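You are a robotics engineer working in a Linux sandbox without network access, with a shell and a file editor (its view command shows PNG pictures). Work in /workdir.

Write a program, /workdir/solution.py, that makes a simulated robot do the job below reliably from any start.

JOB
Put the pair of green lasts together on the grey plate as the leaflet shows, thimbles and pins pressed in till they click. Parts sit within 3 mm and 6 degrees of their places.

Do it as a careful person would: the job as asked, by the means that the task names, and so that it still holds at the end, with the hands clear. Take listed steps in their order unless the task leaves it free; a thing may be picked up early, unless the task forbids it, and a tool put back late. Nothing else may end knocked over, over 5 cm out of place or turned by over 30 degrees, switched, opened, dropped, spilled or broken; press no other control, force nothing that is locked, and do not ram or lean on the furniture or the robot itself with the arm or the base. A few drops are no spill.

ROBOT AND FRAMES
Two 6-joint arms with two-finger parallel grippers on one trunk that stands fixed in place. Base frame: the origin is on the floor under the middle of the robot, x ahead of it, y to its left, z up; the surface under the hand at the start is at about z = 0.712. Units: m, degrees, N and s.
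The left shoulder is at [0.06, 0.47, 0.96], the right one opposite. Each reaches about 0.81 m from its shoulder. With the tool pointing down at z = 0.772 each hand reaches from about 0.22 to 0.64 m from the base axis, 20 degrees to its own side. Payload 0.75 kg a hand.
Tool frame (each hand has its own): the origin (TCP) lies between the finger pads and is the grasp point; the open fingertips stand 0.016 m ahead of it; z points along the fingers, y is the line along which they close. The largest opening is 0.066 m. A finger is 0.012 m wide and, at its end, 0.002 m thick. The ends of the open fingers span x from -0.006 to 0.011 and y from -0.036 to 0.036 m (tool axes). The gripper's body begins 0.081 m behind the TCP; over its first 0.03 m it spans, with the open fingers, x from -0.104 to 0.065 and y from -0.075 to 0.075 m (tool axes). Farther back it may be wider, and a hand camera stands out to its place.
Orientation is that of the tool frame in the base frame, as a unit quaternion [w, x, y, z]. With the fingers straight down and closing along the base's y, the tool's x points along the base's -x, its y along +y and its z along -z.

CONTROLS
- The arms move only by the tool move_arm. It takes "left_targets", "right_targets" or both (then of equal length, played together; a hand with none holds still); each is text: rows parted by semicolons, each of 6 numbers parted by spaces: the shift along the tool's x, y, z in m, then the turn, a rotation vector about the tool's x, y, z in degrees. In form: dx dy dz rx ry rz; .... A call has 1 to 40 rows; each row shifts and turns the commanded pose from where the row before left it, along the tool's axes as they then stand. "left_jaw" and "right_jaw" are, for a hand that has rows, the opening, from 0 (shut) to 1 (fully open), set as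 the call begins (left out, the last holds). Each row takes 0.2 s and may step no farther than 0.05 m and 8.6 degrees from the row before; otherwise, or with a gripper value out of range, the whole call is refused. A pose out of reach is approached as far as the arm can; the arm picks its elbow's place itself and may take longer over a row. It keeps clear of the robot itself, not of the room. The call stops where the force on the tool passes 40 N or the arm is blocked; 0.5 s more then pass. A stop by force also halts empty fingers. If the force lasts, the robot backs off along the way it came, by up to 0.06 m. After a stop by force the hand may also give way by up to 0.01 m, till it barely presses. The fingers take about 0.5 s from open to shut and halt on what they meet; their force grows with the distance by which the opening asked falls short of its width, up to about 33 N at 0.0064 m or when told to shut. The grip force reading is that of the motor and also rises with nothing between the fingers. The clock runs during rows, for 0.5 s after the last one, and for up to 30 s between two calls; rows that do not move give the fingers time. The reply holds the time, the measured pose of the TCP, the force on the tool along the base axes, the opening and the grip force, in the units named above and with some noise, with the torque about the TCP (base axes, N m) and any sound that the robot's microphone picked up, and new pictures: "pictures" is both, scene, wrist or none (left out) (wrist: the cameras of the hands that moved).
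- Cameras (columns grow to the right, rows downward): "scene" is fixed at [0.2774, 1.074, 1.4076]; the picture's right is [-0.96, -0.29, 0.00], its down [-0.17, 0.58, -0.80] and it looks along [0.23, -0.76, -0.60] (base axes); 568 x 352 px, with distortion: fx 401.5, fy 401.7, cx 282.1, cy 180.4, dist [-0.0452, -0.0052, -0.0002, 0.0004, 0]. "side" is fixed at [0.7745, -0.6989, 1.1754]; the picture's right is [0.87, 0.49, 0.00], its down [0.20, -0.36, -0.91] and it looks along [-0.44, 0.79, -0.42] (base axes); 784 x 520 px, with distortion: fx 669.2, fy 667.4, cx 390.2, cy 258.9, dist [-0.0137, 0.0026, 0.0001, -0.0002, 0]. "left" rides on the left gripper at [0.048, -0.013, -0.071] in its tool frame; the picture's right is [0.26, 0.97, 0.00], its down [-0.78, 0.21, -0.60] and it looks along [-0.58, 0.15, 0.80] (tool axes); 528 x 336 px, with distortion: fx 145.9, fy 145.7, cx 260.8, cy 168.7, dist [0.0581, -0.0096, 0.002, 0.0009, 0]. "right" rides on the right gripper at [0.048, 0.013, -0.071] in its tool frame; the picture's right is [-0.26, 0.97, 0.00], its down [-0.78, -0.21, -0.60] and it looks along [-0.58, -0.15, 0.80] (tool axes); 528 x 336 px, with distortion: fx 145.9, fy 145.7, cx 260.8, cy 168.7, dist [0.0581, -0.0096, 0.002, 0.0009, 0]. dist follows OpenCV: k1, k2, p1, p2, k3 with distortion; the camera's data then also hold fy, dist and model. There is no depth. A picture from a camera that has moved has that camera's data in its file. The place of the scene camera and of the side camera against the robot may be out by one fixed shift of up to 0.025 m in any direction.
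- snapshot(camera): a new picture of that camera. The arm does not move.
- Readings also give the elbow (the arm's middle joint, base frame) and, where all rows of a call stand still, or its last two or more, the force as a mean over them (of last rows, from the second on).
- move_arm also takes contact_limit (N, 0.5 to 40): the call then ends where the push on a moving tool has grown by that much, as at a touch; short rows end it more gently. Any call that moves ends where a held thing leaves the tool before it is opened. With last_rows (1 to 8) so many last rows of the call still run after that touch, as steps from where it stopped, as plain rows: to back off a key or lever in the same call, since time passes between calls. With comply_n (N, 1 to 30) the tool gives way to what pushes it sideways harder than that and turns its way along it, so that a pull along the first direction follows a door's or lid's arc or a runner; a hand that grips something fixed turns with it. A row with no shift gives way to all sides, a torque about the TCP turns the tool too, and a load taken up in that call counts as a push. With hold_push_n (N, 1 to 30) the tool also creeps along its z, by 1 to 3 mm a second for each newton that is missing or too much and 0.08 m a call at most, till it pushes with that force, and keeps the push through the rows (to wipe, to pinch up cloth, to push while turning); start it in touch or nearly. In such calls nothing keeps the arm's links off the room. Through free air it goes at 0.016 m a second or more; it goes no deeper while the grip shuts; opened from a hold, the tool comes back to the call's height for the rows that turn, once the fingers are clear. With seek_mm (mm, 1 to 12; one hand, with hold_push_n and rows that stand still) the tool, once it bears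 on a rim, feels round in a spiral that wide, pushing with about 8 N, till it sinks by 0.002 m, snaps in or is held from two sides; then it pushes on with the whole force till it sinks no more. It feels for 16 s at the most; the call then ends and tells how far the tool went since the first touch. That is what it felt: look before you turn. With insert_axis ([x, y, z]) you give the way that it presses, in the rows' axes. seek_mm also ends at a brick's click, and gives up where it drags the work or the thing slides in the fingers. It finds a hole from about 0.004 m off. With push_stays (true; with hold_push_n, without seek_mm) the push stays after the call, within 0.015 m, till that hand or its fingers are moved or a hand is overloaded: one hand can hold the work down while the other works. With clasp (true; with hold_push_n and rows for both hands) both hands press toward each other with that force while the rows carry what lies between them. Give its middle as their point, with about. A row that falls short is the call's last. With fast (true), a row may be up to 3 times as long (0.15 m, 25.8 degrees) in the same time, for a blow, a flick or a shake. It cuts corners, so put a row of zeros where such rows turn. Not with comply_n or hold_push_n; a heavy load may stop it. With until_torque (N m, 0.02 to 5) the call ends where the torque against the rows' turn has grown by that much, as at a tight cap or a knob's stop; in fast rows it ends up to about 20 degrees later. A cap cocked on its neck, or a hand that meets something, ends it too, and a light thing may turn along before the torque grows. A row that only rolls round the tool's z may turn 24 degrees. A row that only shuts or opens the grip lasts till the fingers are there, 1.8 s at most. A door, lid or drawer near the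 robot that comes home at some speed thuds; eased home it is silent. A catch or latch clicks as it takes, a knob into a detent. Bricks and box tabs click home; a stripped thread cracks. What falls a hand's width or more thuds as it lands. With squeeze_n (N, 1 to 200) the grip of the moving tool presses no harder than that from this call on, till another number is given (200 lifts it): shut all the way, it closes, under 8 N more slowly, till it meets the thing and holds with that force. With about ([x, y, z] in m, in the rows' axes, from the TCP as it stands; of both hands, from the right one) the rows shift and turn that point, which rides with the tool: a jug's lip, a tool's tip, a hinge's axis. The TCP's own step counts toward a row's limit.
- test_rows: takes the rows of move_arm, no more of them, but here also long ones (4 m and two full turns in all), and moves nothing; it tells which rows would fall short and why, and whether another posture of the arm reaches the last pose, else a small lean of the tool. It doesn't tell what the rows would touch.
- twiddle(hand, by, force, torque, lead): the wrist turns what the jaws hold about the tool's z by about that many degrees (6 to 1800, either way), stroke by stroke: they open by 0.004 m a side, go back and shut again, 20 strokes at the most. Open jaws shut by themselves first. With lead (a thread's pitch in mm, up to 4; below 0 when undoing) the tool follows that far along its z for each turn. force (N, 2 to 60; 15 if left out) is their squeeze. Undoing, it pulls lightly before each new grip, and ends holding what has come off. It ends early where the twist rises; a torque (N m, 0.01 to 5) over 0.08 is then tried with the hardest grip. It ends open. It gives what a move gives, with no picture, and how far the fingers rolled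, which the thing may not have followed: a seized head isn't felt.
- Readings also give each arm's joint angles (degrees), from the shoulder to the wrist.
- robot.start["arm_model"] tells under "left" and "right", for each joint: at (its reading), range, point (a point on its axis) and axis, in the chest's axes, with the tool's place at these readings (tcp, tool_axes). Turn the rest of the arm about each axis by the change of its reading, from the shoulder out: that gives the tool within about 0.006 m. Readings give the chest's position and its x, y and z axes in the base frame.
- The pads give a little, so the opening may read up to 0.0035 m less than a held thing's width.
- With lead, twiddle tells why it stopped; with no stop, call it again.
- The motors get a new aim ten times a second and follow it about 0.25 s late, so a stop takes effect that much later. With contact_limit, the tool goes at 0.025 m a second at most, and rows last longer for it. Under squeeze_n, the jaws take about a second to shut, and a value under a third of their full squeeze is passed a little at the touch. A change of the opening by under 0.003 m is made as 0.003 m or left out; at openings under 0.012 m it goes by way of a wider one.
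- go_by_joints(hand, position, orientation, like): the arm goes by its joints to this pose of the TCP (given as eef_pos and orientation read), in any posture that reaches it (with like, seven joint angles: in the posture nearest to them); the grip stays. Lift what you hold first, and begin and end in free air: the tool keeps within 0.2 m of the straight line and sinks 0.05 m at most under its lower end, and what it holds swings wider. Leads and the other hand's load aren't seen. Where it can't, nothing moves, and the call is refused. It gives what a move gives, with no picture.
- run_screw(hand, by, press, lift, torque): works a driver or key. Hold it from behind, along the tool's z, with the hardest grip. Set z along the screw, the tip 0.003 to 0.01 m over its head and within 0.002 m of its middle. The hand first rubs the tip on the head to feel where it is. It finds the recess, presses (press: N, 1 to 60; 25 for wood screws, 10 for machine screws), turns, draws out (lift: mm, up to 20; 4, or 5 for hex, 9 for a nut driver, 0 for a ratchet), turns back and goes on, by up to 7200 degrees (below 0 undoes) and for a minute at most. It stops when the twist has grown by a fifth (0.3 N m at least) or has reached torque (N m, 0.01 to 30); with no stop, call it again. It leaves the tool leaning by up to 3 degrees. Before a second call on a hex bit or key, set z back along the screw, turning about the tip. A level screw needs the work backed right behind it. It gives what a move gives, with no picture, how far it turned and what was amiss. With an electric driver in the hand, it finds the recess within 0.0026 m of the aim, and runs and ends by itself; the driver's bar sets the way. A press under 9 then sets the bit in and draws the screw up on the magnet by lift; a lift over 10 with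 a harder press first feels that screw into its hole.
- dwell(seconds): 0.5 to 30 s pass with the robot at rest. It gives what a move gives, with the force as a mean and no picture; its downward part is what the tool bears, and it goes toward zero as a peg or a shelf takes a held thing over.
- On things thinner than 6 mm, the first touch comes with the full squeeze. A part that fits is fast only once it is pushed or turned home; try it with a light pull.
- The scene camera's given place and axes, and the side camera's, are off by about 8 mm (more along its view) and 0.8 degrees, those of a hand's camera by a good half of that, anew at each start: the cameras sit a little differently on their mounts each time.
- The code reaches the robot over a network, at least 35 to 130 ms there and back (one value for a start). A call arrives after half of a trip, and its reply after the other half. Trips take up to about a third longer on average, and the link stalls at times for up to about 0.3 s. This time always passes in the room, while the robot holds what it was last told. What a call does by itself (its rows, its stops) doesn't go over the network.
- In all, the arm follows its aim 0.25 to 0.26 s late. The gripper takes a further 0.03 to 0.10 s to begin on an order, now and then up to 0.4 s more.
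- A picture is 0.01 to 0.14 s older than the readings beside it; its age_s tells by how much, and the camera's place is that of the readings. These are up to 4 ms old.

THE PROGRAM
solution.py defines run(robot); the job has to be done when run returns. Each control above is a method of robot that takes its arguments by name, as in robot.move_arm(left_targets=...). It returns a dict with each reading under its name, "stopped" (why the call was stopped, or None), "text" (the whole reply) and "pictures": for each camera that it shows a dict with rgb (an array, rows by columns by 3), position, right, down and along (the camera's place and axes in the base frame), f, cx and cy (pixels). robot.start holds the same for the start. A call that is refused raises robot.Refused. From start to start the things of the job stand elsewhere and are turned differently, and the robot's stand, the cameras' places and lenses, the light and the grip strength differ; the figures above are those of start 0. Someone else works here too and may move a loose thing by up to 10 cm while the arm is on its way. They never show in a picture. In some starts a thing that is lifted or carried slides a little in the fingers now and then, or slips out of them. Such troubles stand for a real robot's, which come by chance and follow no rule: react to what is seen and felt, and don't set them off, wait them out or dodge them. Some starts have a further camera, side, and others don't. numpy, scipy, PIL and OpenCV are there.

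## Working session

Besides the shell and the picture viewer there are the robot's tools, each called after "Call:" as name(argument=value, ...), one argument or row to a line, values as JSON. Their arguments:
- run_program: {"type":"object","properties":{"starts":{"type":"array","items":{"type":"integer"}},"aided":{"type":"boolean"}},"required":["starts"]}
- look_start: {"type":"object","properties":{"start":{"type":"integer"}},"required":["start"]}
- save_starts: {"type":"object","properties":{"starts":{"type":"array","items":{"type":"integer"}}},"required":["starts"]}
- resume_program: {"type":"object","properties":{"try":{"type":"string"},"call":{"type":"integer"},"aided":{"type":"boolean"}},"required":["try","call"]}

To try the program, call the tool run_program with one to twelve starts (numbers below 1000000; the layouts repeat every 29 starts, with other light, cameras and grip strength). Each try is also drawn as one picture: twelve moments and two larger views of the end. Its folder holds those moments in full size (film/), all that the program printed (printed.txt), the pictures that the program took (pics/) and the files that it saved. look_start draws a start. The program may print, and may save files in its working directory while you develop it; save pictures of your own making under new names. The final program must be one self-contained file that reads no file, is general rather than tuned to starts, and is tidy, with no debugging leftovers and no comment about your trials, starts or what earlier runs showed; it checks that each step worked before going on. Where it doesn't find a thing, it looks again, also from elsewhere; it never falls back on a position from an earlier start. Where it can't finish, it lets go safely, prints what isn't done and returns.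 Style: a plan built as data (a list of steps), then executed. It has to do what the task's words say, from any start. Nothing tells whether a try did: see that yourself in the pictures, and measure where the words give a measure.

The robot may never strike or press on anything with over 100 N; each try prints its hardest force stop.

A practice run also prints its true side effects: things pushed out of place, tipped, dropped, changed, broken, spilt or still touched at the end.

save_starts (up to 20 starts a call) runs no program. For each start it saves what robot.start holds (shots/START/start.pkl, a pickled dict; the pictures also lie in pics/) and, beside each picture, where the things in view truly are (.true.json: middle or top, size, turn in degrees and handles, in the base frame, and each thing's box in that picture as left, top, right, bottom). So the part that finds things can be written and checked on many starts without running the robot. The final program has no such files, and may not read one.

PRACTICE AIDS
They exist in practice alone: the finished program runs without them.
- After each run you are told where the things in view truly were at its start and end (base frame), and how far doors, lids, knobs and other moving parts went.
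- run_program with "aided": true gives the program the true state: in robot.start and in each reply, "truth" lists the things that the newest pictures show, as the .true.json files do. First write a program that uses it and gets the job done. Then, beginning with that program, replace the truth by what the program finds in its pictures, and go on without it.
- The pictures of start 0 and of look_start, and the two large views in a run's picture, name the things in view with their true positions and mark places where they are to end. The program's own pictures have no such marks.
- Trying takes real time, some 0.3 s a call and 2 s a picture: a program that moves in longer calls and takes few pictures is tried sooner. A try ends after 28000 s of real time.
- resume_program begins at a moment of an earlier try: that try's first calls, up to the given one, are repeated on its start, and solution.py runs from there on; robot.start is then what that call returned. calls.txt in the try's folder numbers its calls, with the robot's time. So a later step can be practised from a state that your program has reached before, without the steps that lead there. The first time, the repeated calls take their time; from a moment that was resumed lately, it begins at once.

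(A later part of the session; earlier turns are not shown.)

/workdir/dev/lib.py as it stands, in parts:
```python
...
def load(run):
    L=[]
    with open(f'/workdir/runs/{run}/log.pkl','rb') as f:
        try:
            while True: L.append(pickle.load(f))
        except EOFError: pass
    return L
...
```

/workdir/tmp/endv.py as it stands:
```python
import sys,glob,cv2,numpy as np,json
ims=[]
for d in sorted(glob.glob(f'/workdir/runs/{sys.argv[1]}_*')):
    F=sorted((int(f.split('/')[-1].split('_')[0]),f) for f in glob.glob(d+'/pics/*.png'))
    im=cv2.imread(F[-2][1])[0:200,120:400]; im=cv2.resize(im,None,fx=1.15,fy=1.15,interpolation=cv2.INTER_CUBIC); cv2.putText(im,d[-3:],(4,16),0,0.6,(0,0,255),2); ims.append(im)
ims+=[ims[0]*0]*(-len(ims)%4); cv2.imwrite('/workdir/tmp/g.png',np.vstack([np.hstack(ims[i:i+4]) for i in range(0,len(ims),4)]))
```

```bash
cd /workdir && sed -n '/^def raking/,/^def fit/p' solution.py | head -120
```

```text
def raking(bench, thing, terrain):
    """The cost, choice and seat of pushing a block that is caught between the lasts out past their heels."""
    plate = bench.plate.frame
    start = carry(inverse(plate), thing.points)[:, 0].max() / MM + 8
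    spot = shifted(thing.frame, -plate[:3, 0] * (start + 95) * MM)
    touches = grasps((start, 0, 32), 0, LEANS + (40, -40), yaws=[0], spare=0)
    for touch in touches:
        touch.tool = inverse(thing.frame) @ plate @ touch.tool
    starts = ways(thing.kind, thing.frame, terrain, itertools.product(SIGN, touches))
    return *cheapest(starts, ways(thing.kind, spot, terrain, starts)), Seat([], spot)


def by_way_of(kind, terrain, starts, spots, ends, best):
    """The cost, choice and seat of a move to a spot from which a thing can be taken anew, if that beats the best so far."""
    terrain = terrain.wary()
    for count, spot in enumerate(spots if starts else []):
        downs = [ways(kind, spot @ grasp.tilt, terrain, [(side, grasp)]).items() for side, grasp in starts]
        there, first = cheapest(starts, dict(itertools.chain(*downs)))
        onward = cheapest(ways(kind, spot, terrain, ends), ends)[0] if first else np.inf
        if 2 + there / 2 + onward < best[0]:
            best = 2 + there / 2 + onward, first, Seat([], spot, tilt=first[1].tilt)
        if best[0] < 3.5 + count / 60:
            break
    return best


def choose(bench, thing, shun=None):
    """The arm, grasp and seat for a thing's next move: its own seat, or a spot on the way or away from a thing to `shun`.

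    Failing that it is moved as it lies, and failing that it is slid. If there is no way at all, None is returned.
    """
    def apart(spots):
        return (spot for spot in spots if not shun or np.linalg.norm(spot[:3, 3] - shun.middle) > kind.radius + shun.kind.radius + 0.04)

    kind, terrain, seat = thing.kind, bench.terrain(without=thing), SEATS[thing.name]
    choices, makeshifts = (list(itertools.product(SIGN, table.get(kind, []))) for table in (GRASPS, MAKESHIFTS))
    goal = seat.frame(bench)
    halfway = (thing.frame[:2, 3] + 2 * goal[:2, 3]) / 3 - [0.05, 0]
    starts = ways(kind, thing.frame, terrain, choices)
    ends = ways(kind, shifted(goal, UP * seat.release), terrain, choices, seat.entry - seat.release + 0.02)
    best = *cheapest({} if shun else starts, ends), seat
    if best[0] > 4 and kind.lies is not None:
        best = by_way_of(kind, terrain, starts, apart(free_spots(bench, kind, kind.lies, terrain, halfway)), ends, best)
    if best[1] is None:
        starts, ends = ways(kind, thing.frame, terrain, makeshifts), dict.fromkeys(choices, 4) | ends
        best = by_way_of(kind, terrain, starts, apart(free_spots(bench, kind, centred(thing.frame), terrain, halfway)), ends, best)
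    if best[1] is None and kind in BLOCK.values() and near_plate(bench, thing, 0.02):
        best = raking(bench, thing, terrain)
    if best[1] is None and kind.topples and thing.points[:, 2].min() < TABLE + 0.02:
        hooks, ends = HOOKS.get(kind, []) * bool(thing.frame[2, 2] > 0.9), dict.fromkeys(makeshifts, 8) | ends
        for way in (about("z", toward) @ AHEAD for toward in range(0, 360, 20)):
            starts = ways(kind, thing.frame, terrain, itertools.product(SIGN, hooks + shoves(thing, way)))
            best = by_way_of(kind, terrain, starts, apart(slides(thing, terrain, way)), ends, best)
    _, choice, seat = best
    return choice and (bench.arms[choice[0]], choice[1], seat)


def choose_touch(bench, thing, frame, touches):
    """The arm, the way and the tool's pose for touching a thing at a pose."""
    terrain = bench.terrain(without=thing)
    strains = ways(thing.kind, frame, terrain, itertools.product(SIGN, touches), 0.04)
    require(strains, f"no hand can get at the {thing.name}")
    side, touch = min(strains, key=lambda choice: strains[choice] + 2 * choice[1].cost)
    return bench.arms[side], touch, stance(side, thing.kind, frame, touch.tool, touch.hand, terrain, 0.04)[1]


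# ---------------------------------------------------------------- picking and placing

# Where a part is tried, in mm from where its seat is seen, till it goes in.
TRIALS = [(0, 0), (0, 0), (0, 0), (1.2, 0), (-1.2, 0), (0, 1.2), (0, -1.2)]
HOVER = 4 * MM


def sees(bench, arm, thing, leeway=None, worth=0.0):
    fit = bench.look(arm, thing, leeway)[1]
    return fit is not None and fit.sound and fit.worth > worth


def about_pads(arm, mm, degrees):
    """The doubt of a held thing that may slide and turn about the place where the fingers touch it."""
    carried = lever(arm.held.pose.value[:3, 3] - arm.grasp.pad)
    return carried @ spread(mm, degrees) @ carried.T


def grips(arm):
    return max(arm.grasp.width - 7 * MM, 1.2 * MM) < arm.opening < arm.grasp.width + 4 * MM


def watch(bench, arm):
    """Makes sure that the held thing is still in the fingers, and learns how it may have slid."""
    play, seen = arm.grasp.play + 1, False
    for eye in (eye for eye in (arm, bench.other(arm)) if not eye.parked):
        for scale in (1, 2.5):
            seen |= sees(bench, eye, arm.held, about_pads(arm, [3 * scale, 0.5, 3 * scale], [play, 8 * scale, play]))
            if seen:
                break
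        require(grips(arm), f"the {arm.held.name} has left the fingers")


def is_fast(bench, arm):
    """Tugs at a thimble or a pin that is held over its hole. It is fast if the last comes along, which is then set down again."""
    thing, start, spot = arm.held, arm.tool, arm.held.middle
    if thing.kind not in PRESSES or np.hypot(*SEATS[thing.name].error(bench, thing)[:2]) > 0.02:
        return False
    last = bench.things[thing.side + " body"]
    arm.rise(0.013)
    fit = best_fit(bench.around(bench.photograph(arm), last), last.kind.mesh, last.frame, spread([1, 1, 6], [2, 2, 1]))
    fast = fit.sound and (carry(fit.frame @ inverse(last.frame), spot) - spot)[2] > 4.5 * MM
    if fast:
        arm.glide(start, arm.grasp.pad, LIGHT_TOUCH)
        thing.pose.reset(inverse(arm.grasp.tool), spread(2, 3))
    return fast


def let_go(arm):
    """Opens the fingers and lifts them clear; a finger that is under the thing is first drawn out."""
    arm.held.detach()
    arm.grip(min(arm.grasp.width + 8 * MM, arm.grasp.opening))
    if abs(arm.tool[2, 1]) > 0.5:
        arm.go_straight(arm.tool @ pose(-UP * 0.05))
```

Call:
run_program(
  starts=[326,327,328,329,330,331,332,333,334,335,336,337],
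)

```text
start 326: the program ran to its end; ended at 1764 s after 940 calls; force stops 0; side effects: none; picture: runs/068_start326/film.png
truly, at the start (base frame, m): heel plate middle [0.519, 0.287, 0.718], turned -144.0 degrees; left last body middle [0.444, 0.165, 0.744], turned -3.0 degrees; left instep block middle [0.419, 0.247, 0.727], turned 15.0 degrees; heel plate middle [0.54, -0.213, 0.718], turned -47.0 degrees; right last body middle [0.464, -0.124, 0.743], turned -174.0 degrees; right instep block middle [0.507, -0.316, 0.727], turned -80.0 degrees; pair tie middle [0.421, 0.312, 0.734], turned -6.0 degrees; steel thimble middle [0.343, -0.169, 0.719], turned 158.0 degrees; brass pin middle [0.389, -0.241, 0.745], turned -88.0 degrees; steel thimble middle [0.443, -0.337, 0.719], turned 127.0 degrees; brass pin middle [0.433, -0.24, 0.745], turned -88.0 degrees; tie rest middle [0.421, 0.312, 0.723], turned -6.0 degrees; heel strap middle [0.356, 0.404, 0.765], turned to 0.0 degrees (shut 0.0, open 150.0); right shoe last middle [0.407, 0.403, 0.748], turned -2.0 degrees; right lasted sandal middle [0.407, 0.401, 0.747], turned -2.0 degrees; pin rack middle [0.411, -0.24, 0.723], turned -88.0 degrees
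truly, at the end (base frame, m): heel plate middle [0.403, 0.063, 0.728], turned -1.0 degrees; left last body middle [0.453, 0.061, 0.755], turned -1.0 degrees; left instep block middle [0.462, 0.061, 0.771], turned 0.0 degrees; right last body middle [0.454, -0.022, 0.756], turned 1.0 degrees; right instep block middle [0.463, -0.023, 0.771], turned 1.0 degrees; pair tie middle [0.413, 0.02, 0.788], turned -89.0 degrees; steel thimble middle [0.412, 0.063, 0.774], turned -85.0 degrees; brass pin middle [0.445, -0.023, 0.772], turned 57.0 degrees; steel thimble middle [0.414, -0.024, 0.774], turned -70.0 degrees; brass pin middle [0.443, 0.062, 0.772], turned -153.0 degrees; heel strap middle [0.356, 0.404, 0.765], turned to 0.0 degrees (shut 0.0, open 150.0); heel strap middle [0.356, 0.485, 0.765], turned to 0.0 degrees (shut 0.0, open 150.0); right shoe last middle [0.407, 0.403, 0.748], turned -2.0 degrees; left shoe last middle [0.407, 0.484, 0.748], turned 0.0 degrees; right lasted sandal middle [0.407, 0.401, 0.747], turned -2.0 degrees; tie rest middle [0.422, 0.312, 0.723], turned -6.0 degrees
truly, parts that move: heel strap turns from 0 (shut) to 150 (open) degrees: 0 at the start, 0 to 0 on the way, 0 at the end; heel strap turns from 0 (shut) to 150 (open) degrees: 0 at the start, 0 to 0 on the way, 0 at the end; heel strap turns from 0 (shut) to 150 (open) degrees: 0 at the start, 0 to 0 on the way, 0 at the end
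Both lasts are put together and tied.

start 327: the program ran to its end; ended at 1691 s after 887 calls; force stops 0; side effects: none; picture: runs/068_start327/film.png
truly, at the start (base frame, m): heel plate middle [0.389, 0.295, 0.718], turned 147.0 degrees; left last body middle [0.41, 0.216, 0.744], turned -2.0 degrees; left instep block middle [0.291, 0.231, 0.727], turned 99.0 degrees; heel plate middle [0.314, -0.336, 0.718], turned 55.0 degrees; right last body middle [0.38, -0.106, 0.743], turned 9.0 degrees; right instep block middle [0.453, -0.29, 0.727], turned -149.0 degrees; pair tie middle [0.403, 0.364, 0.734], turned 2.0 degrees; steel thimble middle [0.337, -0.269, 0.719], turned -113.0 degrees; brass pin middle [0.412, -0.212, 0.745], turned -88.0 degrees; steel thimble middle [0.27, -0.175, 0.719], turned 85.0 degrees; brass pin middle [0.456, -0.21, 0.745], turned -88.0 degrees; tie rest middle [0.403, 0.364, 0.723], turned 2.0 degrees; pairing plate middle [0.404, 0.07, 0.727], turned -90.0 degrees; heel strap middle [0.306, 0.454, 0.765], turned to 0.0 degrees (shut 0.0, open 150.0); pin rack middle [0.434, -0.211, 0.723], turned -88.0 degrees; right shoe last middle [0.357, 0.453, 0.748], turned -2.0 degrees
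truly, at the end (base frame, m): heel plate middle [0.354, 0.112, 0.728], turned 1.0 degrees; left last body middle [0.404, 0.111, 0.756], turned 0.0 degrees; left instep block middle [0.413, 0.112, 0.771], turned 1.0 degrees; heel plate middle [0.354, 0.026, 0.728], turned 0.0 degrees; right last body middle [0.405, 0.028, 0.756], turned 2.0 degrees; right instep block middle [0.414, 0.027, 0.771], turned 1.0 degrees; pair tie middle [0.364, 0.068, 0.788], turned -89.0 degrees; steel thimble middle [0.364, 0.026, 0.774], turned -56.0 degrees; brass pin middle [0.395, 0.027, 0.772], turned -166.0 degrees; steel thimble middle [0.363, 0.112, 0.774], turned -27.0 degrees; brass pin middle [0.394, 0.112, 0.772], turned -138.0 degrees; heel strap middle [0.306, 0.454, 0.765], turned to 0.0 degrees (shut 0.0, open 150.0); right shoe last middle [0.357, 0.453, 0.748], turned -2.0 degrees; heel strap middle [0.306, 0.535, 0.765], turned to 0.0 degrees (shut 0.0, open 150.0); right lasted sandal middle [0.357, 0.451, 0.747], turned -2.0 degrees; tie rest middle [0.404, 0.364, 0.723], turned 2.0 degrees
truly, parts that move: heel strap turns from 0 (shut) to 150 (open) degrees: 0 at the start, 0 to 0 on the way, 0 at the end; heel strap turns from 0 (shut) to 150 (open) degrees: 0 at the start, 0 to 0 on the way, 0 at the end; heel strap turns from 0 (shut) to 150 (open) degrees: 0 at the start, 0 to 0 on the way, 0 at the end
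Both lasts are put together and tied.

start 328: the program ran to its end; ended at 1564 s after 858 calls; force stops 0; side effects: none; picture: runs/068_start328/film.png
truly, at the start (base frame, m): heel plate middle [0.523, 0.237, 0.718], turned 35.0 degrees; left last body middle [0.438, 0.162, 0.744], turned 2.0 degrees; left instep block middle [0.378, 0.25, 0.727], turned 1.0 degrees; heel plate middle [0.54, -0.189, 0.718], turned -20.0 degrees; right last body middle [0.415, -0.127, 0.744], turned 0.0 degrees; right instep block middle [0.555, -0.376, 0.727], turned 97.0 degrees; pair tie middle [0.468, 0.314, 0.734], turned 5.0 degrees; steel thimble middle [0.39, -0.193, 0.719], turned 172.0 degrees; brass pin middle [0.411, -0.29, 0.745], turned -88.0 degrees; steel thimble middle [0.455, -0.412, 0.719], turned -173.0 degrees; brass pin middle [0.455, -0.289, 0.745], turned -88.0 degrees; heel strap middle [0.356, 0.404, 0.765], turned to 0.0 degrees (shut 0.0, open 150.0); tie rest middle [0.468, 0.314, 0.723], turned 5.0 degrees; pairing plate middle [0.454, 0.02, 0.727], turned -90.0 degrees; pin rack middle [0.433, -0.289, 0.723], turned -88.0 degrees; right shoe last middle [0.407, 0.403, 0.748], turned -2.0 degrees
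truly, at the end (base frame, m): heel plate middle [0.403, 0.062, 0.728], turned 0.0 degrees; left last body middle [0.453, 0.061, 0.755], turned -1.0 degrees; left instep block middle [0.462, 0.062, 0.771], turned -1.0 degrees; heel plate middle [0.403, -0.024, 0.728], turned 0.0 degrees; right last body middle [0.453, -0.023, 0.756], turned -1.0 degrees; right instep block middle [0.463, -0.023, 0.771], turned -1.0 degrees; pair tie middle [0.414, 0.02, 0.788], turned 90.0 degrees; steel thimble middle [0.413, 0.062, 0.774], turned -111.0 degrees; brass pin middle [0.444, -0.023, 0.772], turned 164.0 degrees; steel thimble middle [0.413, -0.023, 0.774], turned -96.0 degrees; brass pin middle [0.444, 0.062, 0.772], turned -170.0 degrees; heel strap middle [0.356, 0.404, 0.765], turned to 0.0 degrees (shut 0.0, open 150.0); heel strap middle [0.356, 0.485, 0.765], turned to 0.0 degrees (shut 0.0, open 150.0); right shoe last middle [0.407, 0.403, 0.748], turned -2.0 degrees; right lasted sandal middle [0.407, 0.401, 0.747], turned -2.0 degrees; left shoe last middle [0.407, 0.484, 0.748], turned 0.0 degrees
truly, parts that move: heel strap turns from 0 (shut) to 150 (open) degrees: 0 at the start, 0 to 0 on the way, 0 at the end; heel strap turns from 0 (shut) to 150 (open) degrees: 0 at the start, 0 to 0 on the way, 0 at the end; heel strap turns from 0 (shut) to 150 (open) degrees: 0 at the start, 0 to 0 on the way, 0 at the end
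Both lasts are put together and tied.

start 329: the program ran to its end; ended at 1908 s after 1086 calls; force stops 0; side effects: none; picture: runs/068_start329/film.png
truly, at the start (base frame, m): heel plate middle [0.446, 0.21, 0.718], turned -65.0 degrees; left last body middle [0.436, 0.125, 0.744], turned 11.0 degrees; left instep block middle [0.345, 0.233, 0.727], turned 11.0 degrees; heel plate middle [0.311, -0.164, 0.718], turned -70.0 degrees; right last body middle [0.433, -0.226, 0.744], turned 19.0 degrees; right instep block middle [0.337, -0.403, 0.727], turned 48.0 degrees; pair tie middle [0.47, 0.269, 0.734], turned 0.0 degrees; steel thimble middle [0.307, -0.25, 0.719], turned 118.0 degrees; brass pin middle [0.382, -0.325, 0.745], turned -90.0 degrees; steel thimble middle [0.408, -0.405, 0.719], turned -141.0 degrees; brass pin middle [0.426, -0.325, 0.745], turned -90.0 degrees; pin rack middle [0.404, -0.325, 0.723], turned -90.0 degrees; pairing plate middle [0.404, -0.03, 0.727], turned -90.0 degrees; sandal upper middle [0.64, -0.12, 0.723], its own corners [[0.588, -0.207, 0.719], [0.715, -0.169, 0.719], [0.715, -0.071, 0.719], [0.573, -0.033, 0.719]], 100% lying open; heel strap middle [0.306, 0.354, 0.765], turned to 0.0 degrees (shut 0.0, open 150.0); right insole middle [0.63, -0.28, 0.72], turned 0.0 degrees
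truly, at the end (base frame, m): heel plate middle [0.353, 0.013, 0.728], turned 0.0 degrees; left last body middle [0.403, 0.012, 0.756], turned 0.0 degrees; left instep block middle [0.412, 0.013, 0.771], turned 1.0 degrees; heel plate middle [0.354, -0.073, 0.728], turned -1.0 degrees; right last body middle [0.404, -0.073, 0.756], turned -1.0 degrees; right instep block middle [0.413, -0.074, 0.771], turned -1.0 degrees; pair tie middle [0.363, -0.031, 0.788], turned -89.0 degrees; steel thimble middle [0.362, 0.013, 0.774], turned -106.0 degrees; brass pin middle [0.395, -0.074, 0.772], turned 61.0 degrees; steel thimble middle [0.364, -0.073, 0.774], turned -83.0 degrees; brass pin middle [0.393, 0.013, 0.772], turned 177.0 degrees; heel strap middle [0.306, 0.354, 0.765], turned to 0.0 degrees (shut 0.0, open 150.0); heel strap middle [0.306, 0.435, 0.765], turned to 0.0 degrees (shut 0.0, open 150.0); right shoe last middle [0.357, 0.353, 0.748], turned -2.0 degrees; left shoe last middle [0.357, 0.434, 0.748], turned 0.0 degrees; right lasted sandal middle [0.357, 0.351, 0.747], turned -2.0 degrees
truly, parts that move: heel strap turns from 0 (shut) to 150 (open) degrees: 0 at the start, 0 to 0 on the way, 0 at the end; heel strap turns from 0 (shut) to 150 (open) degrees: 0 at the start, 0 to 0 on the way, 0 at the end; heel strap turns from 0 (shut) to 150 (open) degrees: 0 at the start, 0 to 0 on the way, 0 at the end
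Both lasts are put together and tied.

start 330: the program ran to its end; ended at 1915 s after 998 calls; force stops 0; side effects: none; picture: runs/068_start330/film.png
truly, at the start (base frame, m): heel plate middle [0.452, 0.288, 0.718], turned -169.0 degrees; left last body middle [0.365, 0.175, 0.744], turned 2.0 degrees; left instep block middle [0.384, 0.251, 0.727], turned 2.0 degrees; heel plate middle [0.438, -0.22, 0.718], turned -11.0 degrees; right last body middle [0.3, -0.161, 0.743], turned 17.0 degrees; right instep block middle [0.329, -0.35, 0.727], turned 138.0 degrees; pair tie middle [0.278, 0.303, 0.734], turned -1.0 degrees; steel thimble middle [0.425, -0.125, 0.719], turned -114.0 degrees; brass pin middle [0.332, -0.275, 0.745], turned -90.0 degrees; steel thimble middle [0.244, -0.26, 0.719], turned 155.0 degrees; brass pin middle [0.376, -0.275, 0.745], turned -90.0 degrees; tie rest middle [0.278, 0.303, 0.723], turned -1.0 degrees; pairing plate middle [0.354, 0.02, 0.727], turned -90.0 degrees; right shoe last middle [0.585, 0.181, 0.749], turned 3.0 degrees; left shoe last middle [0.59, 0.089, 0.749], turned -3.0 degrees; heel strap middle [0.256, 0.404, 0.765], turned to 0.0 degrees (shut 0.0, open 150.0)
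truly, at the end (base frame, m): heel plate middle [0.303, 0.062, 0.728], turned -1.0 degrees; left last body middle [0.353, 0.061, 0.755], turned -1.0 degrees; left instep block middle [0.362, 0.062, 0.771], turned -1.0 degrees; heel plate middle [0.303, -0.024, 0.728], turned 0.0 degrees; right last body middle [0.353, -0.023, 0.756], turned -1.0 degrees; right instep block middle [0.362, -0.024, 0.771], turned -1.0 degrees; pair tie middle [0.313, 0.019, 0.788], turned 91.0 degrees; steel thimble middle [0.313, 0.062, 0.774], turned -78.0 degrees; brass pin middle [0.344, -0.024, 0.772], turned 167.0 degrees; steel thimble middle [0.313, -0.023, 0.774], turned -14.0 degrees; brass pin middle [0.344, 0.062, 0.772], turned 166.0 degrees; heel strap middle [0.256, 0.404, 0.765], turned to 0.0 degrees (shut 0.0, open 150.0); right shoe last middle [0.307, 0.403, 0.748], turned -2.0 degrees; heel strap middle [0.256, 0.485, 0.765], turned to 0.0 degrees (shut 0.0, open 150.0); right lasted sandal middle [0.307, 0.401, 0.747], turned -2.0 degrees; tie rest middle [0.277, 0.303, 0.723], turned -1.0 degrees
truly, parts that move: heel strap turns from 0 (shut) to 150 (open) degrees: 0 at the start, 0 to 0 on the way, 0 at the end; heel strap turns from 0 (shut) to 150 (open) degrees: 0 at the start, 0 to 0 on the way, 0 at the end; heel strap turns from 0 (shut) to 150 (open) degrees: 0 at the start, 0 to 0 on the way, 0 at the end; heel strap turns from 0 (shut) to 150 (open) degrees: 0 at the start, 0 to 0 on the way, 0 at the end
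Both lasts are put together and tied.

start 331: the program ran to its end; ended at 1806 s after 997 calls; force stops 0; side effects: none; picture: runs/068_start331/film.png
truly, at the start (base frame, m): heel plate middle [0.451, 0.31, 0.718], turned 93.0 degrees; left last body middle [0.414, 0.22, 0.744], turned -12.0 degrees; left instep block middle [0.287, 0.326, 0.727], turned -108.0 degrees; heel plate middle [0.504, -0.194, 0.718], turned 10.0 degrees; right last body middle [0.402, -0.074, 0.744], turned -3.0 degrees; right instep block middle [0.421, -0.174, 0.727], turned 14.0 degrees; pair tie middle [0.448, 0.368, 0.734], turned 4.0 degrees; steel thimble middle [0.39, -0.334, 0.719], turned -92.0 degrees; brass pin middle [0.347, -0.242, 0.745], turned -89.0 degrees; steel thimble middle [0.319, -0.332, 0.719], turned 119.0 degrees; brass pin middle [0.391, -0.241, 0.745], turned -89.0 degrees; pin rack middle [0.369, -0.242, 0.723], turned -89.0 degrees; pairing plate middle [0.404, 0.07, 0.727], turned -90.0 degrees; sandal upper middle [0.64, -0.02, 0.723], its own corners [[0.588, -0.107, 0.719], [0.715, -0.069, 0.719], [0.715, 0.029, 0.719], [0.573, 0.067, 0.719]], 100% lying open; right insole middle [0.63, -0.18, 0.72], turned 0.0 degrees; heel strap middle [0.306, 0.454, 0.765], turned to 0.0 degrees (shut 0.0, open 150.0)
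truly, at the end (base frame, m): heel plate middle [0.353, 0.113, 0.728], turned 0.0 degrees; left last body middle [0.403, 0.113, 0.756], turned 0.0 degrees; left instep block middle [0.412, 0.114, 0.771], turned 0.0 degrees; heel plate middle [0.353, 0.027, 0.728], turned -1.0 degrees; right last body middle [0.403, 0.026, 0.755], turned -1.0 degrees; right instep block middle [0.412, 0.025, 0.771], turned -1.0 degrees; pair tie middle [0.362, 0.069, 0.788], turned -90.0 degrees; steel thimble middle [0.362, 0.026, 0.774], turned -108.0 degrees; brass pin middle [0.393, 0.026, 0.772], turned 159.0 degrees; steel thimble middle [0.362, 0.113, 0.774], turned 61.0 degrees; brass pin middle [0.393, 0.113, 0.772], turned 56.0 degrees; heel strap middle [0.306, 0.454, 0.765], turned to 0.0 degrees (shut 0.0, open 150.0); right shoe last middle [0.357, 0.453, 0.748], turned -2.0 degrees; heel strap middle [0.306, 0.535, 0.765], turned to 0.0 degrees (shut 0.0, open 150.0); right lasted sandal middle [0.357, 0.451, 0.747], turned -2.0 degrees; pin rack middle [0.368, -0.242, 0.723], turned -90.0 degrees
truly, parts that move: heel strap turns from 0 (shut) to 150 (open) degrees: 0 at the start, 0 to 0 on the way, 0 at the end; heel strap turns from 0 (shut) to 150 (open) degrees: 0 at the start, 0 to 0 on the way, 0 at the end; heel strap turns from 0 (shut) to 150 (open) degrees: 0 at the start, 0 to 0 on the way, 0 at the end
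To fit the right body: the right arm was stopped: stopped in row 6 (right hand): the held thing left the tool; the commanded pose is now the measured one
Both lasts are put together and tied.

start 332: the program ran to its end; ended at 1683 s after 891 calls; force stops 0; side effects: none; picture: runs/068_start332/film.png
truly, at the start (base frame, m): heel plate middle [0.32, 0.078, 0.718], turned -76.0 degrees; left last body middle [0.459, 0.129, 0.744], turned 3.0 degrees; left instep block middle [0.434, 0.205, 0.727], turned 5.0 degrees; heel plate middle [0.417, -0.243, 0.718], turned 56.0 degrees; right last body middle [0.469, -0.166, 0.744], turned 1.0 degrees; right instep block middle [0.496, -0.452, 0.727], turned -26.0 degrees; pair tie middle [0.48, 0.274, 0.734], turned 7.0 degrees; steel thimble middle [0.346, -0.191, 0.719], turned 106.0 degrees; brass pin middle [0.423, -0.322, 0.745], turned -92.0 degrees; steel thimble middle [0.344, -0.258, 0.719], turned -147.0 degrees; brass pin middle [0.467, -0.323, 0.745], turned -92.0 degrees; pairing plate middle [0.454, -0.03, 0.727], turned -90.0 degrees; pin rack middle [0.445, -0.323, 0.723], turned -92.0 degrees; heel strap middle [0.356, 0.354, 0.765], turned to 0.0 degrees (shut 0.0, open 150.0); tie rest middle [0.48, 0.274, 0.723], turned 7.0 degrees; right shoe last middle [0.407, 0.353, 0.748], turned -2.0 degrees
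truly, at the end (base frame, m): heel plate middle [0.403, 0.012, 0.728], turned 0.0 degrees; left last body middle [0.453, 0.011, 0.755], turned -2.0 degrees; left instep block middle [0.463, 0.011, 0.771], turned 0.0 degrees; heel plate middle [0.403, -0.074, 0.728], turned -1.0 degrees; right last body middle [0.453, -0.074, 0.755], turned -2.0 degrees; right instep block middle [0.462, -0.075, 0.771], turned -2.0 degrees; pair tie middle [0.413, -0.031, 0.788], turned 90.0 degrees; steel thimble middle [0.413, 0.013, 0.774], turned -151.0 degrees; brass pin middle [0.444, 0.012, 0.772], turned -178.0 degrees; steel thimble middle [0.413, -0.074, 0.774], turned 149.0 degrees; brass pin middle [0.444, -0.074, 0.773], turned -177.0 degrees; heel strap middle [0.356, 0.354, 0.765], turned to 0.0 degrees (shut 0.0, open 150.0); heel strap middle [0.356, 0.435, 0.765], turned to 0.0 degrees (shut 0.0, open 150.0); right shoe last middle [0.407, 0.353, 0.748], turned -2.0 degrees; left shoe last middle [0.407, 0.434, 0.748], turned 0.0 degrees; heel strap middle [0.349, 0.541, 0.765], turned to 0.0 degrees (shut 0.0, open 150.0)
truly, parts that move: heel strap turns from 0 (shut) to 150 (open) degrees: 0 at the start, 0 to 0 on the way, 0 at the end; heel strap turns from 0 (shut) to 150 (open) degrees: 0 at the start, 0 to 0 on the way, 0 at the end; heel strap turns from 0 (shut) to 150 (open) degrees: 0 at the start, 0 to 0 on the way, 0 at the end; heel strap turns from 0 (shut) to 150 (open) degrees: 0 at the start, 0 to 0 on the way, 0 at the end
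Both lasts are put together and tied.

start 333: the program ran to its end; ended at 1565 s after 829 calls; force stops 0; side effects: none; picture: runs/068_start333/film.png
truly, at the start (base frame, m): heel plate middle [0.289, 0.282, 0.718], turned -31.0 degrees; left last body middle [0.413, 0.198, 0.744], turned -8.0 degrees; left instep block middle [0.281, 0.182, 0.727], turned 94.0 degrees; heel plate middle [0.438, -0.411, 0.718], turned 153.0 degrees; right last body middle [0.405, -0.137, 0.744], turned 5.0 degrees; right instep block middle [0.354, -0.212, 0.727], turned 0.0 degrees; pair tie middle [0.388, 0.314, 0.734], turned 11.0 degrees; steel thimble middle [0.419, -0.242, 0.719], turned -120.0 degrees; brass pin middle [0.382, -0.275, 0.745], turned -90.0 degrees; steel thimble middle [0.511, -0.222, 0.719], turned 138.0 degrees; brass pin middle [0.426, -0.275, 0.745], turned -90.0 degrees; pin rack middle [0.404, -0.275, 0.723], turned -90.0 degrees; pairing plate middle [0.404, 0.02, 0.727], turned -90.0 degrees; right insole middle [0.63, -0.23, 0.72], turned 0.0 degrees; sandal upper middle [0.64, -0.07, 0.723], its own corners [[0.588, -0.157, 0.719], [0.715, -0.119, 0.719], [0.715, -0.021, 0.719], [0.573, 0.017, 0.719]], 100% lying open; tie rest middle [0.388, 0.314, 0.723], turned 11.0 degrees
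truly, at the end (base frame, m): heel plate middle [0.353, 0.062, 0.728], turned 0.0 degrees; left last body middle [0.403, 0.062, 0.756], turned 0.0 degrees; left instep block middle [0.412, 0.063, 0.771], turned 1.0 degrees; heel plate middle [0.353, -0.024, 0.728], turned 0.0 degrees; right last body middle [0.403, -0.024, 0.755], turned -1.0 degrees; right instep block middle [0.412, -0.025, 0.771], turned -1.0 degrees; pair tie middle [0.362, 0.018, 0.788], turned -90.0 degrees; steel thimble middle [0.363, -0.024, 0.774], turned -27.0 degrees; brass pin middle [0.394, 0.062, 0.772], turned 169.0 degrees; steel thimble middle [0.363, 0.062, 0.774], turned -66.0 degrees; brass pin middle [0.394, -0.025, 0.772], turned 69.0 degrees; heel strap middle [0.306, 0.404, 0.765], turned to 0.0 degrees (shut 0.0, open 150.0); heel strap middle [0.306, 0.485, 0.765], turned to 0.0 degrees (shut 0.0, open 150.0); right shoe last middle [0.357, 0.403, 0.748], turned -2.0 degrees; right lasted sandal middle [0.357, 0.401, 0.747], turned -2.0 degrees; left shoe last middle [0.357, 0.484, 0.748], turned 0.0 degrees
truly, parts that move: heel strap turns from 0 (shut) to 150 (open) degrees: 0 at the start, 0 to 0 on the way, 0 at the end; heel strap turns from 0 (shut) to 150 (open) degrees: 0 at the start, 0 to 0 on the way, 0 at the end; heel strap turns from 0 (shut) to 150 (open) degrees: 0 at the start, 0 to 0 on the way, 0 at the end
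Both lasts are put together and tied.

start 334: the program ran to its end; ended at 1755 s after 940 calls; force stops 0; side effects: none; picture: runs/068_start334/film.png
truly, at the start (base frame, m): heel plate middle [0.428, 0.351, 0.718], turned 121.0 degrees; left last body middle [0.416, 0.269, 0.744], turned 1.0 degrees; left instep block middle [0.351, 0.349, 0.727], turned 9.0 degrees; heel plate middle [0.273, -0.074, 0.718], turned -51.0 degrees; right last body middle [0.404, -0.031, 0.744], turned 0.0 degrees; right instep block middle [0.406, -0.113, 0.727], turned 14.0 degrees; pair tie middle [0.409, 0.421, 0.734], turned 13.0 degrees; steel thimble middle [0.331, -0.127, 0.719], turned 122.0 degrees; brass pin middle [0.4, -0.188, 0.745], turned -100.0 degrees; steel thimble middle [0.411, -0.278, 0.719], turned -141.0 degrees; brass pin middle [0.443, -0.195, 0.745], turned -100.0 degrees; pairing plate middle [0.404, 0.12, 0.727], turned -90.0 degrees; tie rest middle [0.409, 0.421, 0.723], turned 13.0 degrees; pin rack middle [0.422, -0.191, 0.723], turned -100.0 degrees; heel strap middle [0.306, 0.504, 0.765], turned to 0.0 degrees (shut 0.0, open 150.0); right shoe last middle [0.357, 0.503, 0.748], turned -2.0 degrees
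truly, at the end (base frame, m): heel plate middle [0.353, 0.162, 0.728], turned -1.0 degrees; left last body middle [0.403, 0.16, 0.755], turned -2.0 degrees; left instep block middle [0.413, 0.161, 0.771], turned -1.0 degrees; heel plate middle [0.354, 0.077, 0.728], turned 0.0 degrees; right last body middle [0.405, 0.078, 0.756], turned 2.0 degrees; right instep block middle [0.414, 0.078, 0.771], turned 2.0 degrees; pair tie middle [0.364, 0.119, 0.788], turned -90.0 degrees; steel thimble middle [0.363, 0.162, 0.774], turned -55.0 degrees; brass pin middle [0.394, 0.161, 0.772], turned 17.0 degrees; steel thimble middle [0.364, 0.077, 0.774], turned -64.0 degrees; brass pin middle [0.395, 0.077, 0.772], turned -161.0 degrees; heel strap middle [0.306, 0.504, 0.765], turned to 0.0 degrees (shut 0.0, open 150.0); right shoe last middle [0.357, 0.503, 0.748], turned -2.0 degrees; tie rest middle [0.408, 0.421, 0.723], turned 13.0 degrees; right lasted sandal middle [0.357, 0.501, 0.747], turned -2.0 degrees; heel strap middle [0.306, 0.585, 0.765], turned to 0.0 degrees (shut 0.0, open 150.0)
truly, parts that move: heel strap turns from 0 (shut) to 150 (open) degrees: 0 at the start, 0 to 0 on the way, 0 at the end; heel strap turns from 0 (shut) to 150 (open) degrees: 0 at the start, 0 to 0 on the way, 0 at the end; heel strap turns from 0 (shut) to 150 (open) degrees: 0 at the start, 0 to 0 on the way, 0 at the end
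To fit the left block: the left arm was stopped: stopped in row 4 (left hand): the held thing left the tool; the commanded pose is now the measured one
Both lasts are put together and tied.

start 335: the program ran to its end; ended at 1588 s after 862 calls; force stops 0; side effects: none; picture: runs/068_start335/film.png
truly, at the start (base frame, m): heel plate middle [0.5, 0.238, 0.718], turned -6.0 degrees; left last body middle [0.366, 0.111, 0.744], turned -2.0 degrees; left instep block middle [0.311, 0.196, 0.727], turned 77.0 degrees; heel plate middle [0.298, -0.184, 0.718], turned -63.0 degrees; right last body middle [0.417, -0.183, 0.744], turned -4.0 degrees; right instep block middle [0.354, -0.262, 0.727], turned 0.0 degrees; pair tie middle [0.348, 0.27, 0.734], turned 2.0 degrees; steel thimble middle [0.486, -0.42, 0.719], turned -103.0 degrees; brass pin middle [0.387, -0.326, 0.745], turned -88.0 degrees; steel thimble middle [0.466, -0.378, 0.719], turned -122.0 degrees; brass pin middle [0.431, -0.325, 0.745], turned -88.0 degrees; pin rack middle [0.409, -0.325, 0.723], turned -88.0 degrees; pairing plate middle [0.404, -0.03, 0.727], turned -90.0 degrees; sandal upper middle [0.64, -0.12, 0.723], its own corners [[0.588, -0.207, 0.719], [0.715, -0.169, 0.719], [0.715, -0.071, 0.719], [0.573, -0.033, 0.719]], 100% lying open; right insole middle [0.63, -0.28, 0.72], turned 0.0 degrees; tie rest middle [0.348, 0.27, 0.723], turned 2.0 degrees
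truly, at the end (base frame, m): heel plate middle [0.354, 0.013, 0.728], turned 0.0 degrees; left last body middle [0.404, 0.013, 0.755], turned 1.0 degrees; left instep block middle [0.413, 0.014, 0.771], turned 1.0 degrees; heel plate middle [0.353, -0.073, 0.728], turned -1.0 degrees; right last body middle [0.403, -0.074, 0.755], turned -1.0 degrees; right instep block middle [0.412, -0.074, 0.771], turned -1.0 degrees; pair tie middle [0.363, -0.03, 0.788], turned 89.0 degrees; steel thimble middle [0.362, -0.074, 0.774], turned -14.0 degrees; brass pin middle [0.393, -0.074, 0.772], turned 74.0 degrees; steel thimble middle [0.364, 0.014, 0.774], turned -65.0 degrees; brass pin middle [0.395, 0.014, 0.773], turned 179.0 degrees; heel strap middle [0.306, 0.354, 0.765], turned to 0.0 degrees (shut 0.0, open 150.0); heel strap middle [0.306, 0.435, 0.765], turned to 0.0 degrees (shut 0.0, open 150.0); right shoe last middle [0.357, 0.353, 0.748], turned -2.0 degrees; left shoe last middle [0.357, 0.434, 0.748], turned 0.0 degrees; right lasted sandal middle [0.357, 0.351, 0.747], turned -2.0 degrees
truly, parts that move: heel strap turns from 0 (shut) to 150 (open) degrees: 0 at the start, 0 to 0 on the way, 0 at the end; heel strap turns from 0 (shut) to 150 (open) degrees: 0 at the start, 0 to 0 on the way, 0 at the end; heel strap turns from 0 (shut) to 150 (open) degrees: 0 at the start, 0 to 0 on the way, 0 at the end
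Both lasts are put together and tied.

start 336: the program ran to its end; ended at 1965 s after 1106 calls; force stops 0; side effects: none; picture: runs/068_start336/film.png
truly, at the start (base frame, m): heel plate middle [0.346, 0.215, 0.718], turned -91.0 degrees; left last body middle [0.483, 0.233, 0.743], turned 160.0 degrees; left instep block middle [0.348, 0.334, 0.727], turned 1.0 degrees; heel plate middle [0.379, -0.19, 0.718], turned -74.0 degrees; right last body middle [0.396, -0.084, 0.743], turned -179.0 degrees; right instep block middle [0.387, -0.325, 0.727], turned -89.0 degrees; pair tie middle [0.455, 0.354, 0.734], turned 17.0 degrees; steel thimble middle [0.515, -0.136, 0.719], turned 156.0 degrees; brass pin middle [0.416, -0.251, 0.745], turned -93.0 degrees; steel thimble middle [0.524, -0.066, 0.719], turned -155.0 degrees; brass pin middle [0.46, -0.254, 0.745], turned -93.0 degrees; pin rack middle [0.438, -0.253, 0.723], turned -93.0 degrees; heel strap middle [0.356, 0.454, 0.765], turned to 0.0 degrees (shut 0.0, open 150.0); tie rest middle [0.455, 0.354, 0.723], turned 17.0 degrees; pairing plate middle [0.454, 0.07, 0.727], turned -90.0 degrees; right shoe last middle [0.407, 0.453, 0.748], turned -2.0 degrees
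truly, at the end (base frame, m): heel plate middle [0.403, 0.112, 0.728], turned 0.0 degrees; left last body middle [0.453, 0.111, 0.756], turned 0.0 degrees; left instep block middle [0.463, 0.112, 0.771], turned -1.0 degrees; heel plate middle [0.403, 0.027, 0.728], turned 0.0 degrees; right last body middle [0.454, 0.027, 0.756], turned 0.0 degrees; right instep block middle [0.463, 0.026, 0.771], turned 0.0 degrees; pair tie middle [0.413, 0.069, 0.788], turned -89.0 degrees; steel thimble middle [0.414, 0.026, 0.774], turned -74.0 degrees; brass pin middle [0.443, 0.112, 0.772], turned 58.0 degrees; steel thimble middle [0.412, 0.112, 0.774], turned 162.0 degrees; brass pin middle [0.445, 0.026, 0.772], turned -158.0 degrees; heel strap middle [0.356, 0.454, 0.765], turned to 0.0 degrees (shut 0.0, open 150.0); right shoe last middle [0.407, 0.453, 0.748], turned -2.0 degrees; heel strap middle [0.356, 0.535, 0.765], turned to 0.0 degrees (shut 0.0, open 150.0); right lasted sandal middle [0.407, 0.451, 0.747], turned -2.0 degrees; tie rest middle [0.456, 0.354, 0.723], turned 17.0 degrees
truly, parts that move: heel strap turns from 0 (shut) to 150 (open) degrees: 0 at the start, 0 to 0 on the way, 0 at the end; heel strap turns from 0 (shut) to 150 (open) degrees: 0 at the start, 0 to 0 on the way, 0 at the end; heel strap turns from 0 (shut) to 150 (open) degrees: 0 at the start, 0 to 0 on the way, 0 at the end; heel strap turns from 0 (shut) to 150 (open) degrees: 0 at the start, 0 to 0 on the way, 0 at the end
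To fit the right block: the left arm was stopped: stopped in row 4 (left hand): the held thing left the tool; the commanded pose is now the measured one
Both lasts are put together and tied.

start 337: the program ran to its end; ended at 2020 s after 1042 calls; force stops 0; side effects: none; picture: runs/068_start337/film.png
truly, at the start (base frame, m): heel plate middle [0.51, 0.161, 0.718], turned 27.0 degrees; left last body middle [0.465, 0.08, 0.744], turned -1.0 degrees; left instep block middle [0.423, 0.161, 0.727], turned 5.0 degrees; heel plate middle [0.546, -0.319, 0.718], turned 34.0 degrees; right last body middle [0.475, -0.225, 0.744], turned 2.0 degrees; right instep block middle [0.424, -0.31, 0.727], turned 22.0 degrees; pair tie middle [0.488, 0.224, 0.734], turned 4.0 degrees; steel thimble middle [0.34, -0.358, 0.719], turned -91.0 degrees; brass pin middle [0.432, -0.375, 0.745], turned -90.0 degrees; steel thimble middle [0.573, -0.449, 0.719], turned 180.0 degrees; brass pin middle [0.476, -0.375, 0.745], turned -90.0 degrees; pin rack middle [0.454, -0.375, 0.723], turned -90.0 degrees; heel strap middle [0.356, 0.304, 0.765], turned to 0.0 degrees (shut 0.0, open 150.0); right shoe last middle [0.407, 0.303, 0.748], turned -2.0 degrees; tie rest middle [0.488, 0.224, 0.723], turned 4.0 degrees; right lasted sandal middle [0.407, 0.301, 0.747], turned -2.0 degrees
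truly, at the end (base frame, m): heel plate middle [0.403, -0.037, 0.728], turned 1.0 degrees; left last body middle [0.453, -0.037, 0.756], turned 1.0 degrees; left instep block middle [0.462, -0.036, 0.771], turned 1.0 degrees; heel plate middle [0.403, -0.124, 0.728], turned -1.0 degrees; right last body middle [0.453, -0.124, 0.756], turned -1.0 degrees; right instep block middle [0.462, -0.125, 0.771], turned -1.0 degrees; pair tie middle [0.413, -0.081, 0.788], turned -90.0 degrees; steel thimble middle [0.412, -0.037, 0.774], turned -114.0 degrees; brass pin middle [0.443, -0.037, 0.772], turned 169.0 degrees; steel thimble middle [0.413, -0.123, 0.774], turned 120.0 degrees; brass pin middle [0.443, -0.124, 0.772], turned 169.0 degrees; heel strap middle [0.356, 0.385, 0.765], turned to 0.0 degrees (shut 0.0, open 150.0); heel strap middle [0.356, 0.304, 0.765], turned to 0.0 degrees (shut 0.0, open 150.0); heel strap middle [0.349, 0.49, 0.765], turned to 0.0 degrees (shut 0.0, open 150.0); left shoe last middle [0.407, 0.384, 0.748], turned 0.0 degrees; right shoe last middle [0.407, 0.303, 0.748], turned -2.0 degrees
truly, parts that move: heel strap turns from 0 (shut) to 150 (open) degrees: 0 at the start, 0 to 0 on the way, 0 at the end; heel strap turns from 0 (shut) to 150 (open) degrees: 0 at the start, 0 to 0 on the way, 0 at the end; heel strap turns from 0 (shut) to 150 (open) degrees: 0 at the start, 0 to 0 on the way, 0 at the end; heel strap turns from 0 (shut) to 150 (open) degrees: 0 at the start, 0 to 0 on the way, 0 at the end
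To fit the left block: the left block has left the fingers
Both lasts are put together and tied.
```

```bash
cd /workdir && python3 tmp/endv.py 068; cmp solution.py tmp/final_067.py && cmp solution.py runs/068_start337/solution.py && echo same; for s in 067_start314 067_start318 067_start321 067_start322 067_start323 068_start326; do echo $s $(ls runs/$s/pics/*.png | wc -l); done; ls runs/067_start314/pics | head -6; cat runs/067_start314/pics/$(ls runs/067_start314/pics | grep json | tail -1)
```

```text
same
067_start314 216
067_start318 210
067_start321 263
067_start322 237
067_start323 227
068_start326 238
000_left.json
000_left.png
000_right.json
000_right.png
000_scene.json
000_scene.png
{"position": [0.2991, 0.0907, 0.943], "right": [0.866, 0.4999, 0.0054], "down": [0.3772, -0.6607, 0.6489], "along": [0.3279, -0.56, -0.7608], "f": 145.9, "cx": 260.8, "cy": 168.7, "fy": 145.7, "dist": [0.0581, -0.0096, 0.002, 0.0009, 0], "model": "radial", "age_s": 0.111}
```

View /workdir/tmp/g.png

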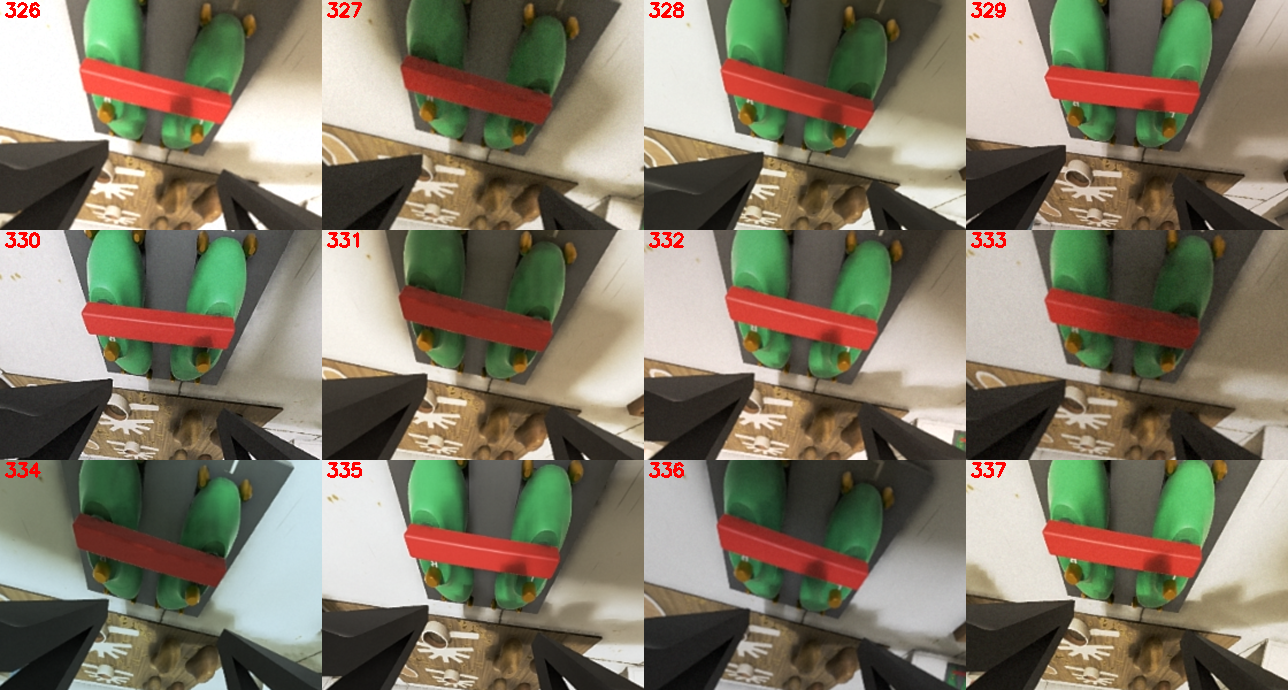

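```bash
cd /workdir && cat > tmp/hid.py <<'E'
import glob,json,cv2,numpy as np
def shots(d):
    for n,f in sorted((int(f.split('/')[-1].split('_')[0]),f) for f in glob.glob(f'/workdir/runs/{d}/pics/*.png')):
        if 'left' in f or 'right' in f: yield n,f,json.load(open(f[:-3]+'json'))
def px(c,p):
    v=np.array(p)-c['position']; z=v@c['along']
    return np.array([c['cx']+c['f']*(v@c['right'])/z,c['cy']+c['f']*(v@c['down'])/z]),z,np.linalg.norm(v)
def crop(f,u,r,t):
    im=cv2.copyMakeBorder(cv2.imread(f),r,r,r,r,0); x,y=int(u[0]),int(u[1])
    im=cv2.resize(im[y:y+2*r,x:x+2*r],(320,320),interpolation=cv2.INTER_CUBIC); cv2.putText(im,t,(4,16),0,0.55,(0,0,255),2); return im
ims=[]
for d,p in [('067_start314',(.303,.07)),('067_start318',(.453,.02)),('067_start321',(.403,.12)),('067_start322',(.403,.07)),('068_start326',(.403,.02))]:
    last=None
    for n,f,c in shots(d):
        u,z,dist=px(c,[*p,.728])
        if z>0.06 and dist<0.19 and 120<u[0]<400 and 30<u[1]<200:
            im=crop(f,u,50,'').astype(float); g=((im[...,1]>1.3*im[...,0])&(im[...,1]>1.3*im[...,2])&(im[...,1]>50)).mean()
            if g<0.01: last=(f,u,n)
            elif last and g>0.2: break
    ims.append(crop(last[0],last[1],95,f'{d[-3:]} #{last[2]}'))
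got=[]
for n,f,c in shots('067_start323'):
    u,z,dist=px(c,[.313,-.024,.782])
    if 'right' in f and z>0.05 and dist<0.15 and 120<u[0]<400 and 30<u[1]<170: got.append((f,u,n))
for k in (-1,-8,-16): ims.append(crop(*got[k][:2],70,f'323 #{got[k][2]}'))
cv2.imwrite('/workdir/tmp/hid.png',np.vstack([np.hstack(ims[:4]),np.hstack(ims[4:8])]))
E
python3 tmp/hid.py
```

```text
(no output)
```

View /workdir/tmp/hid.png

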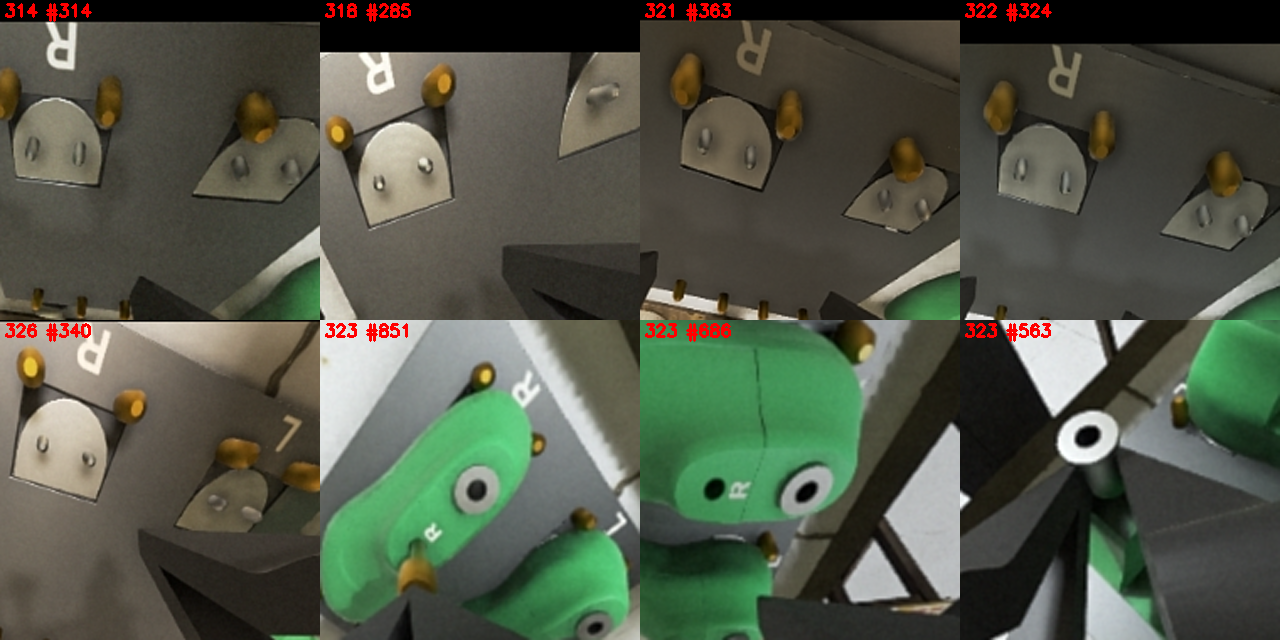

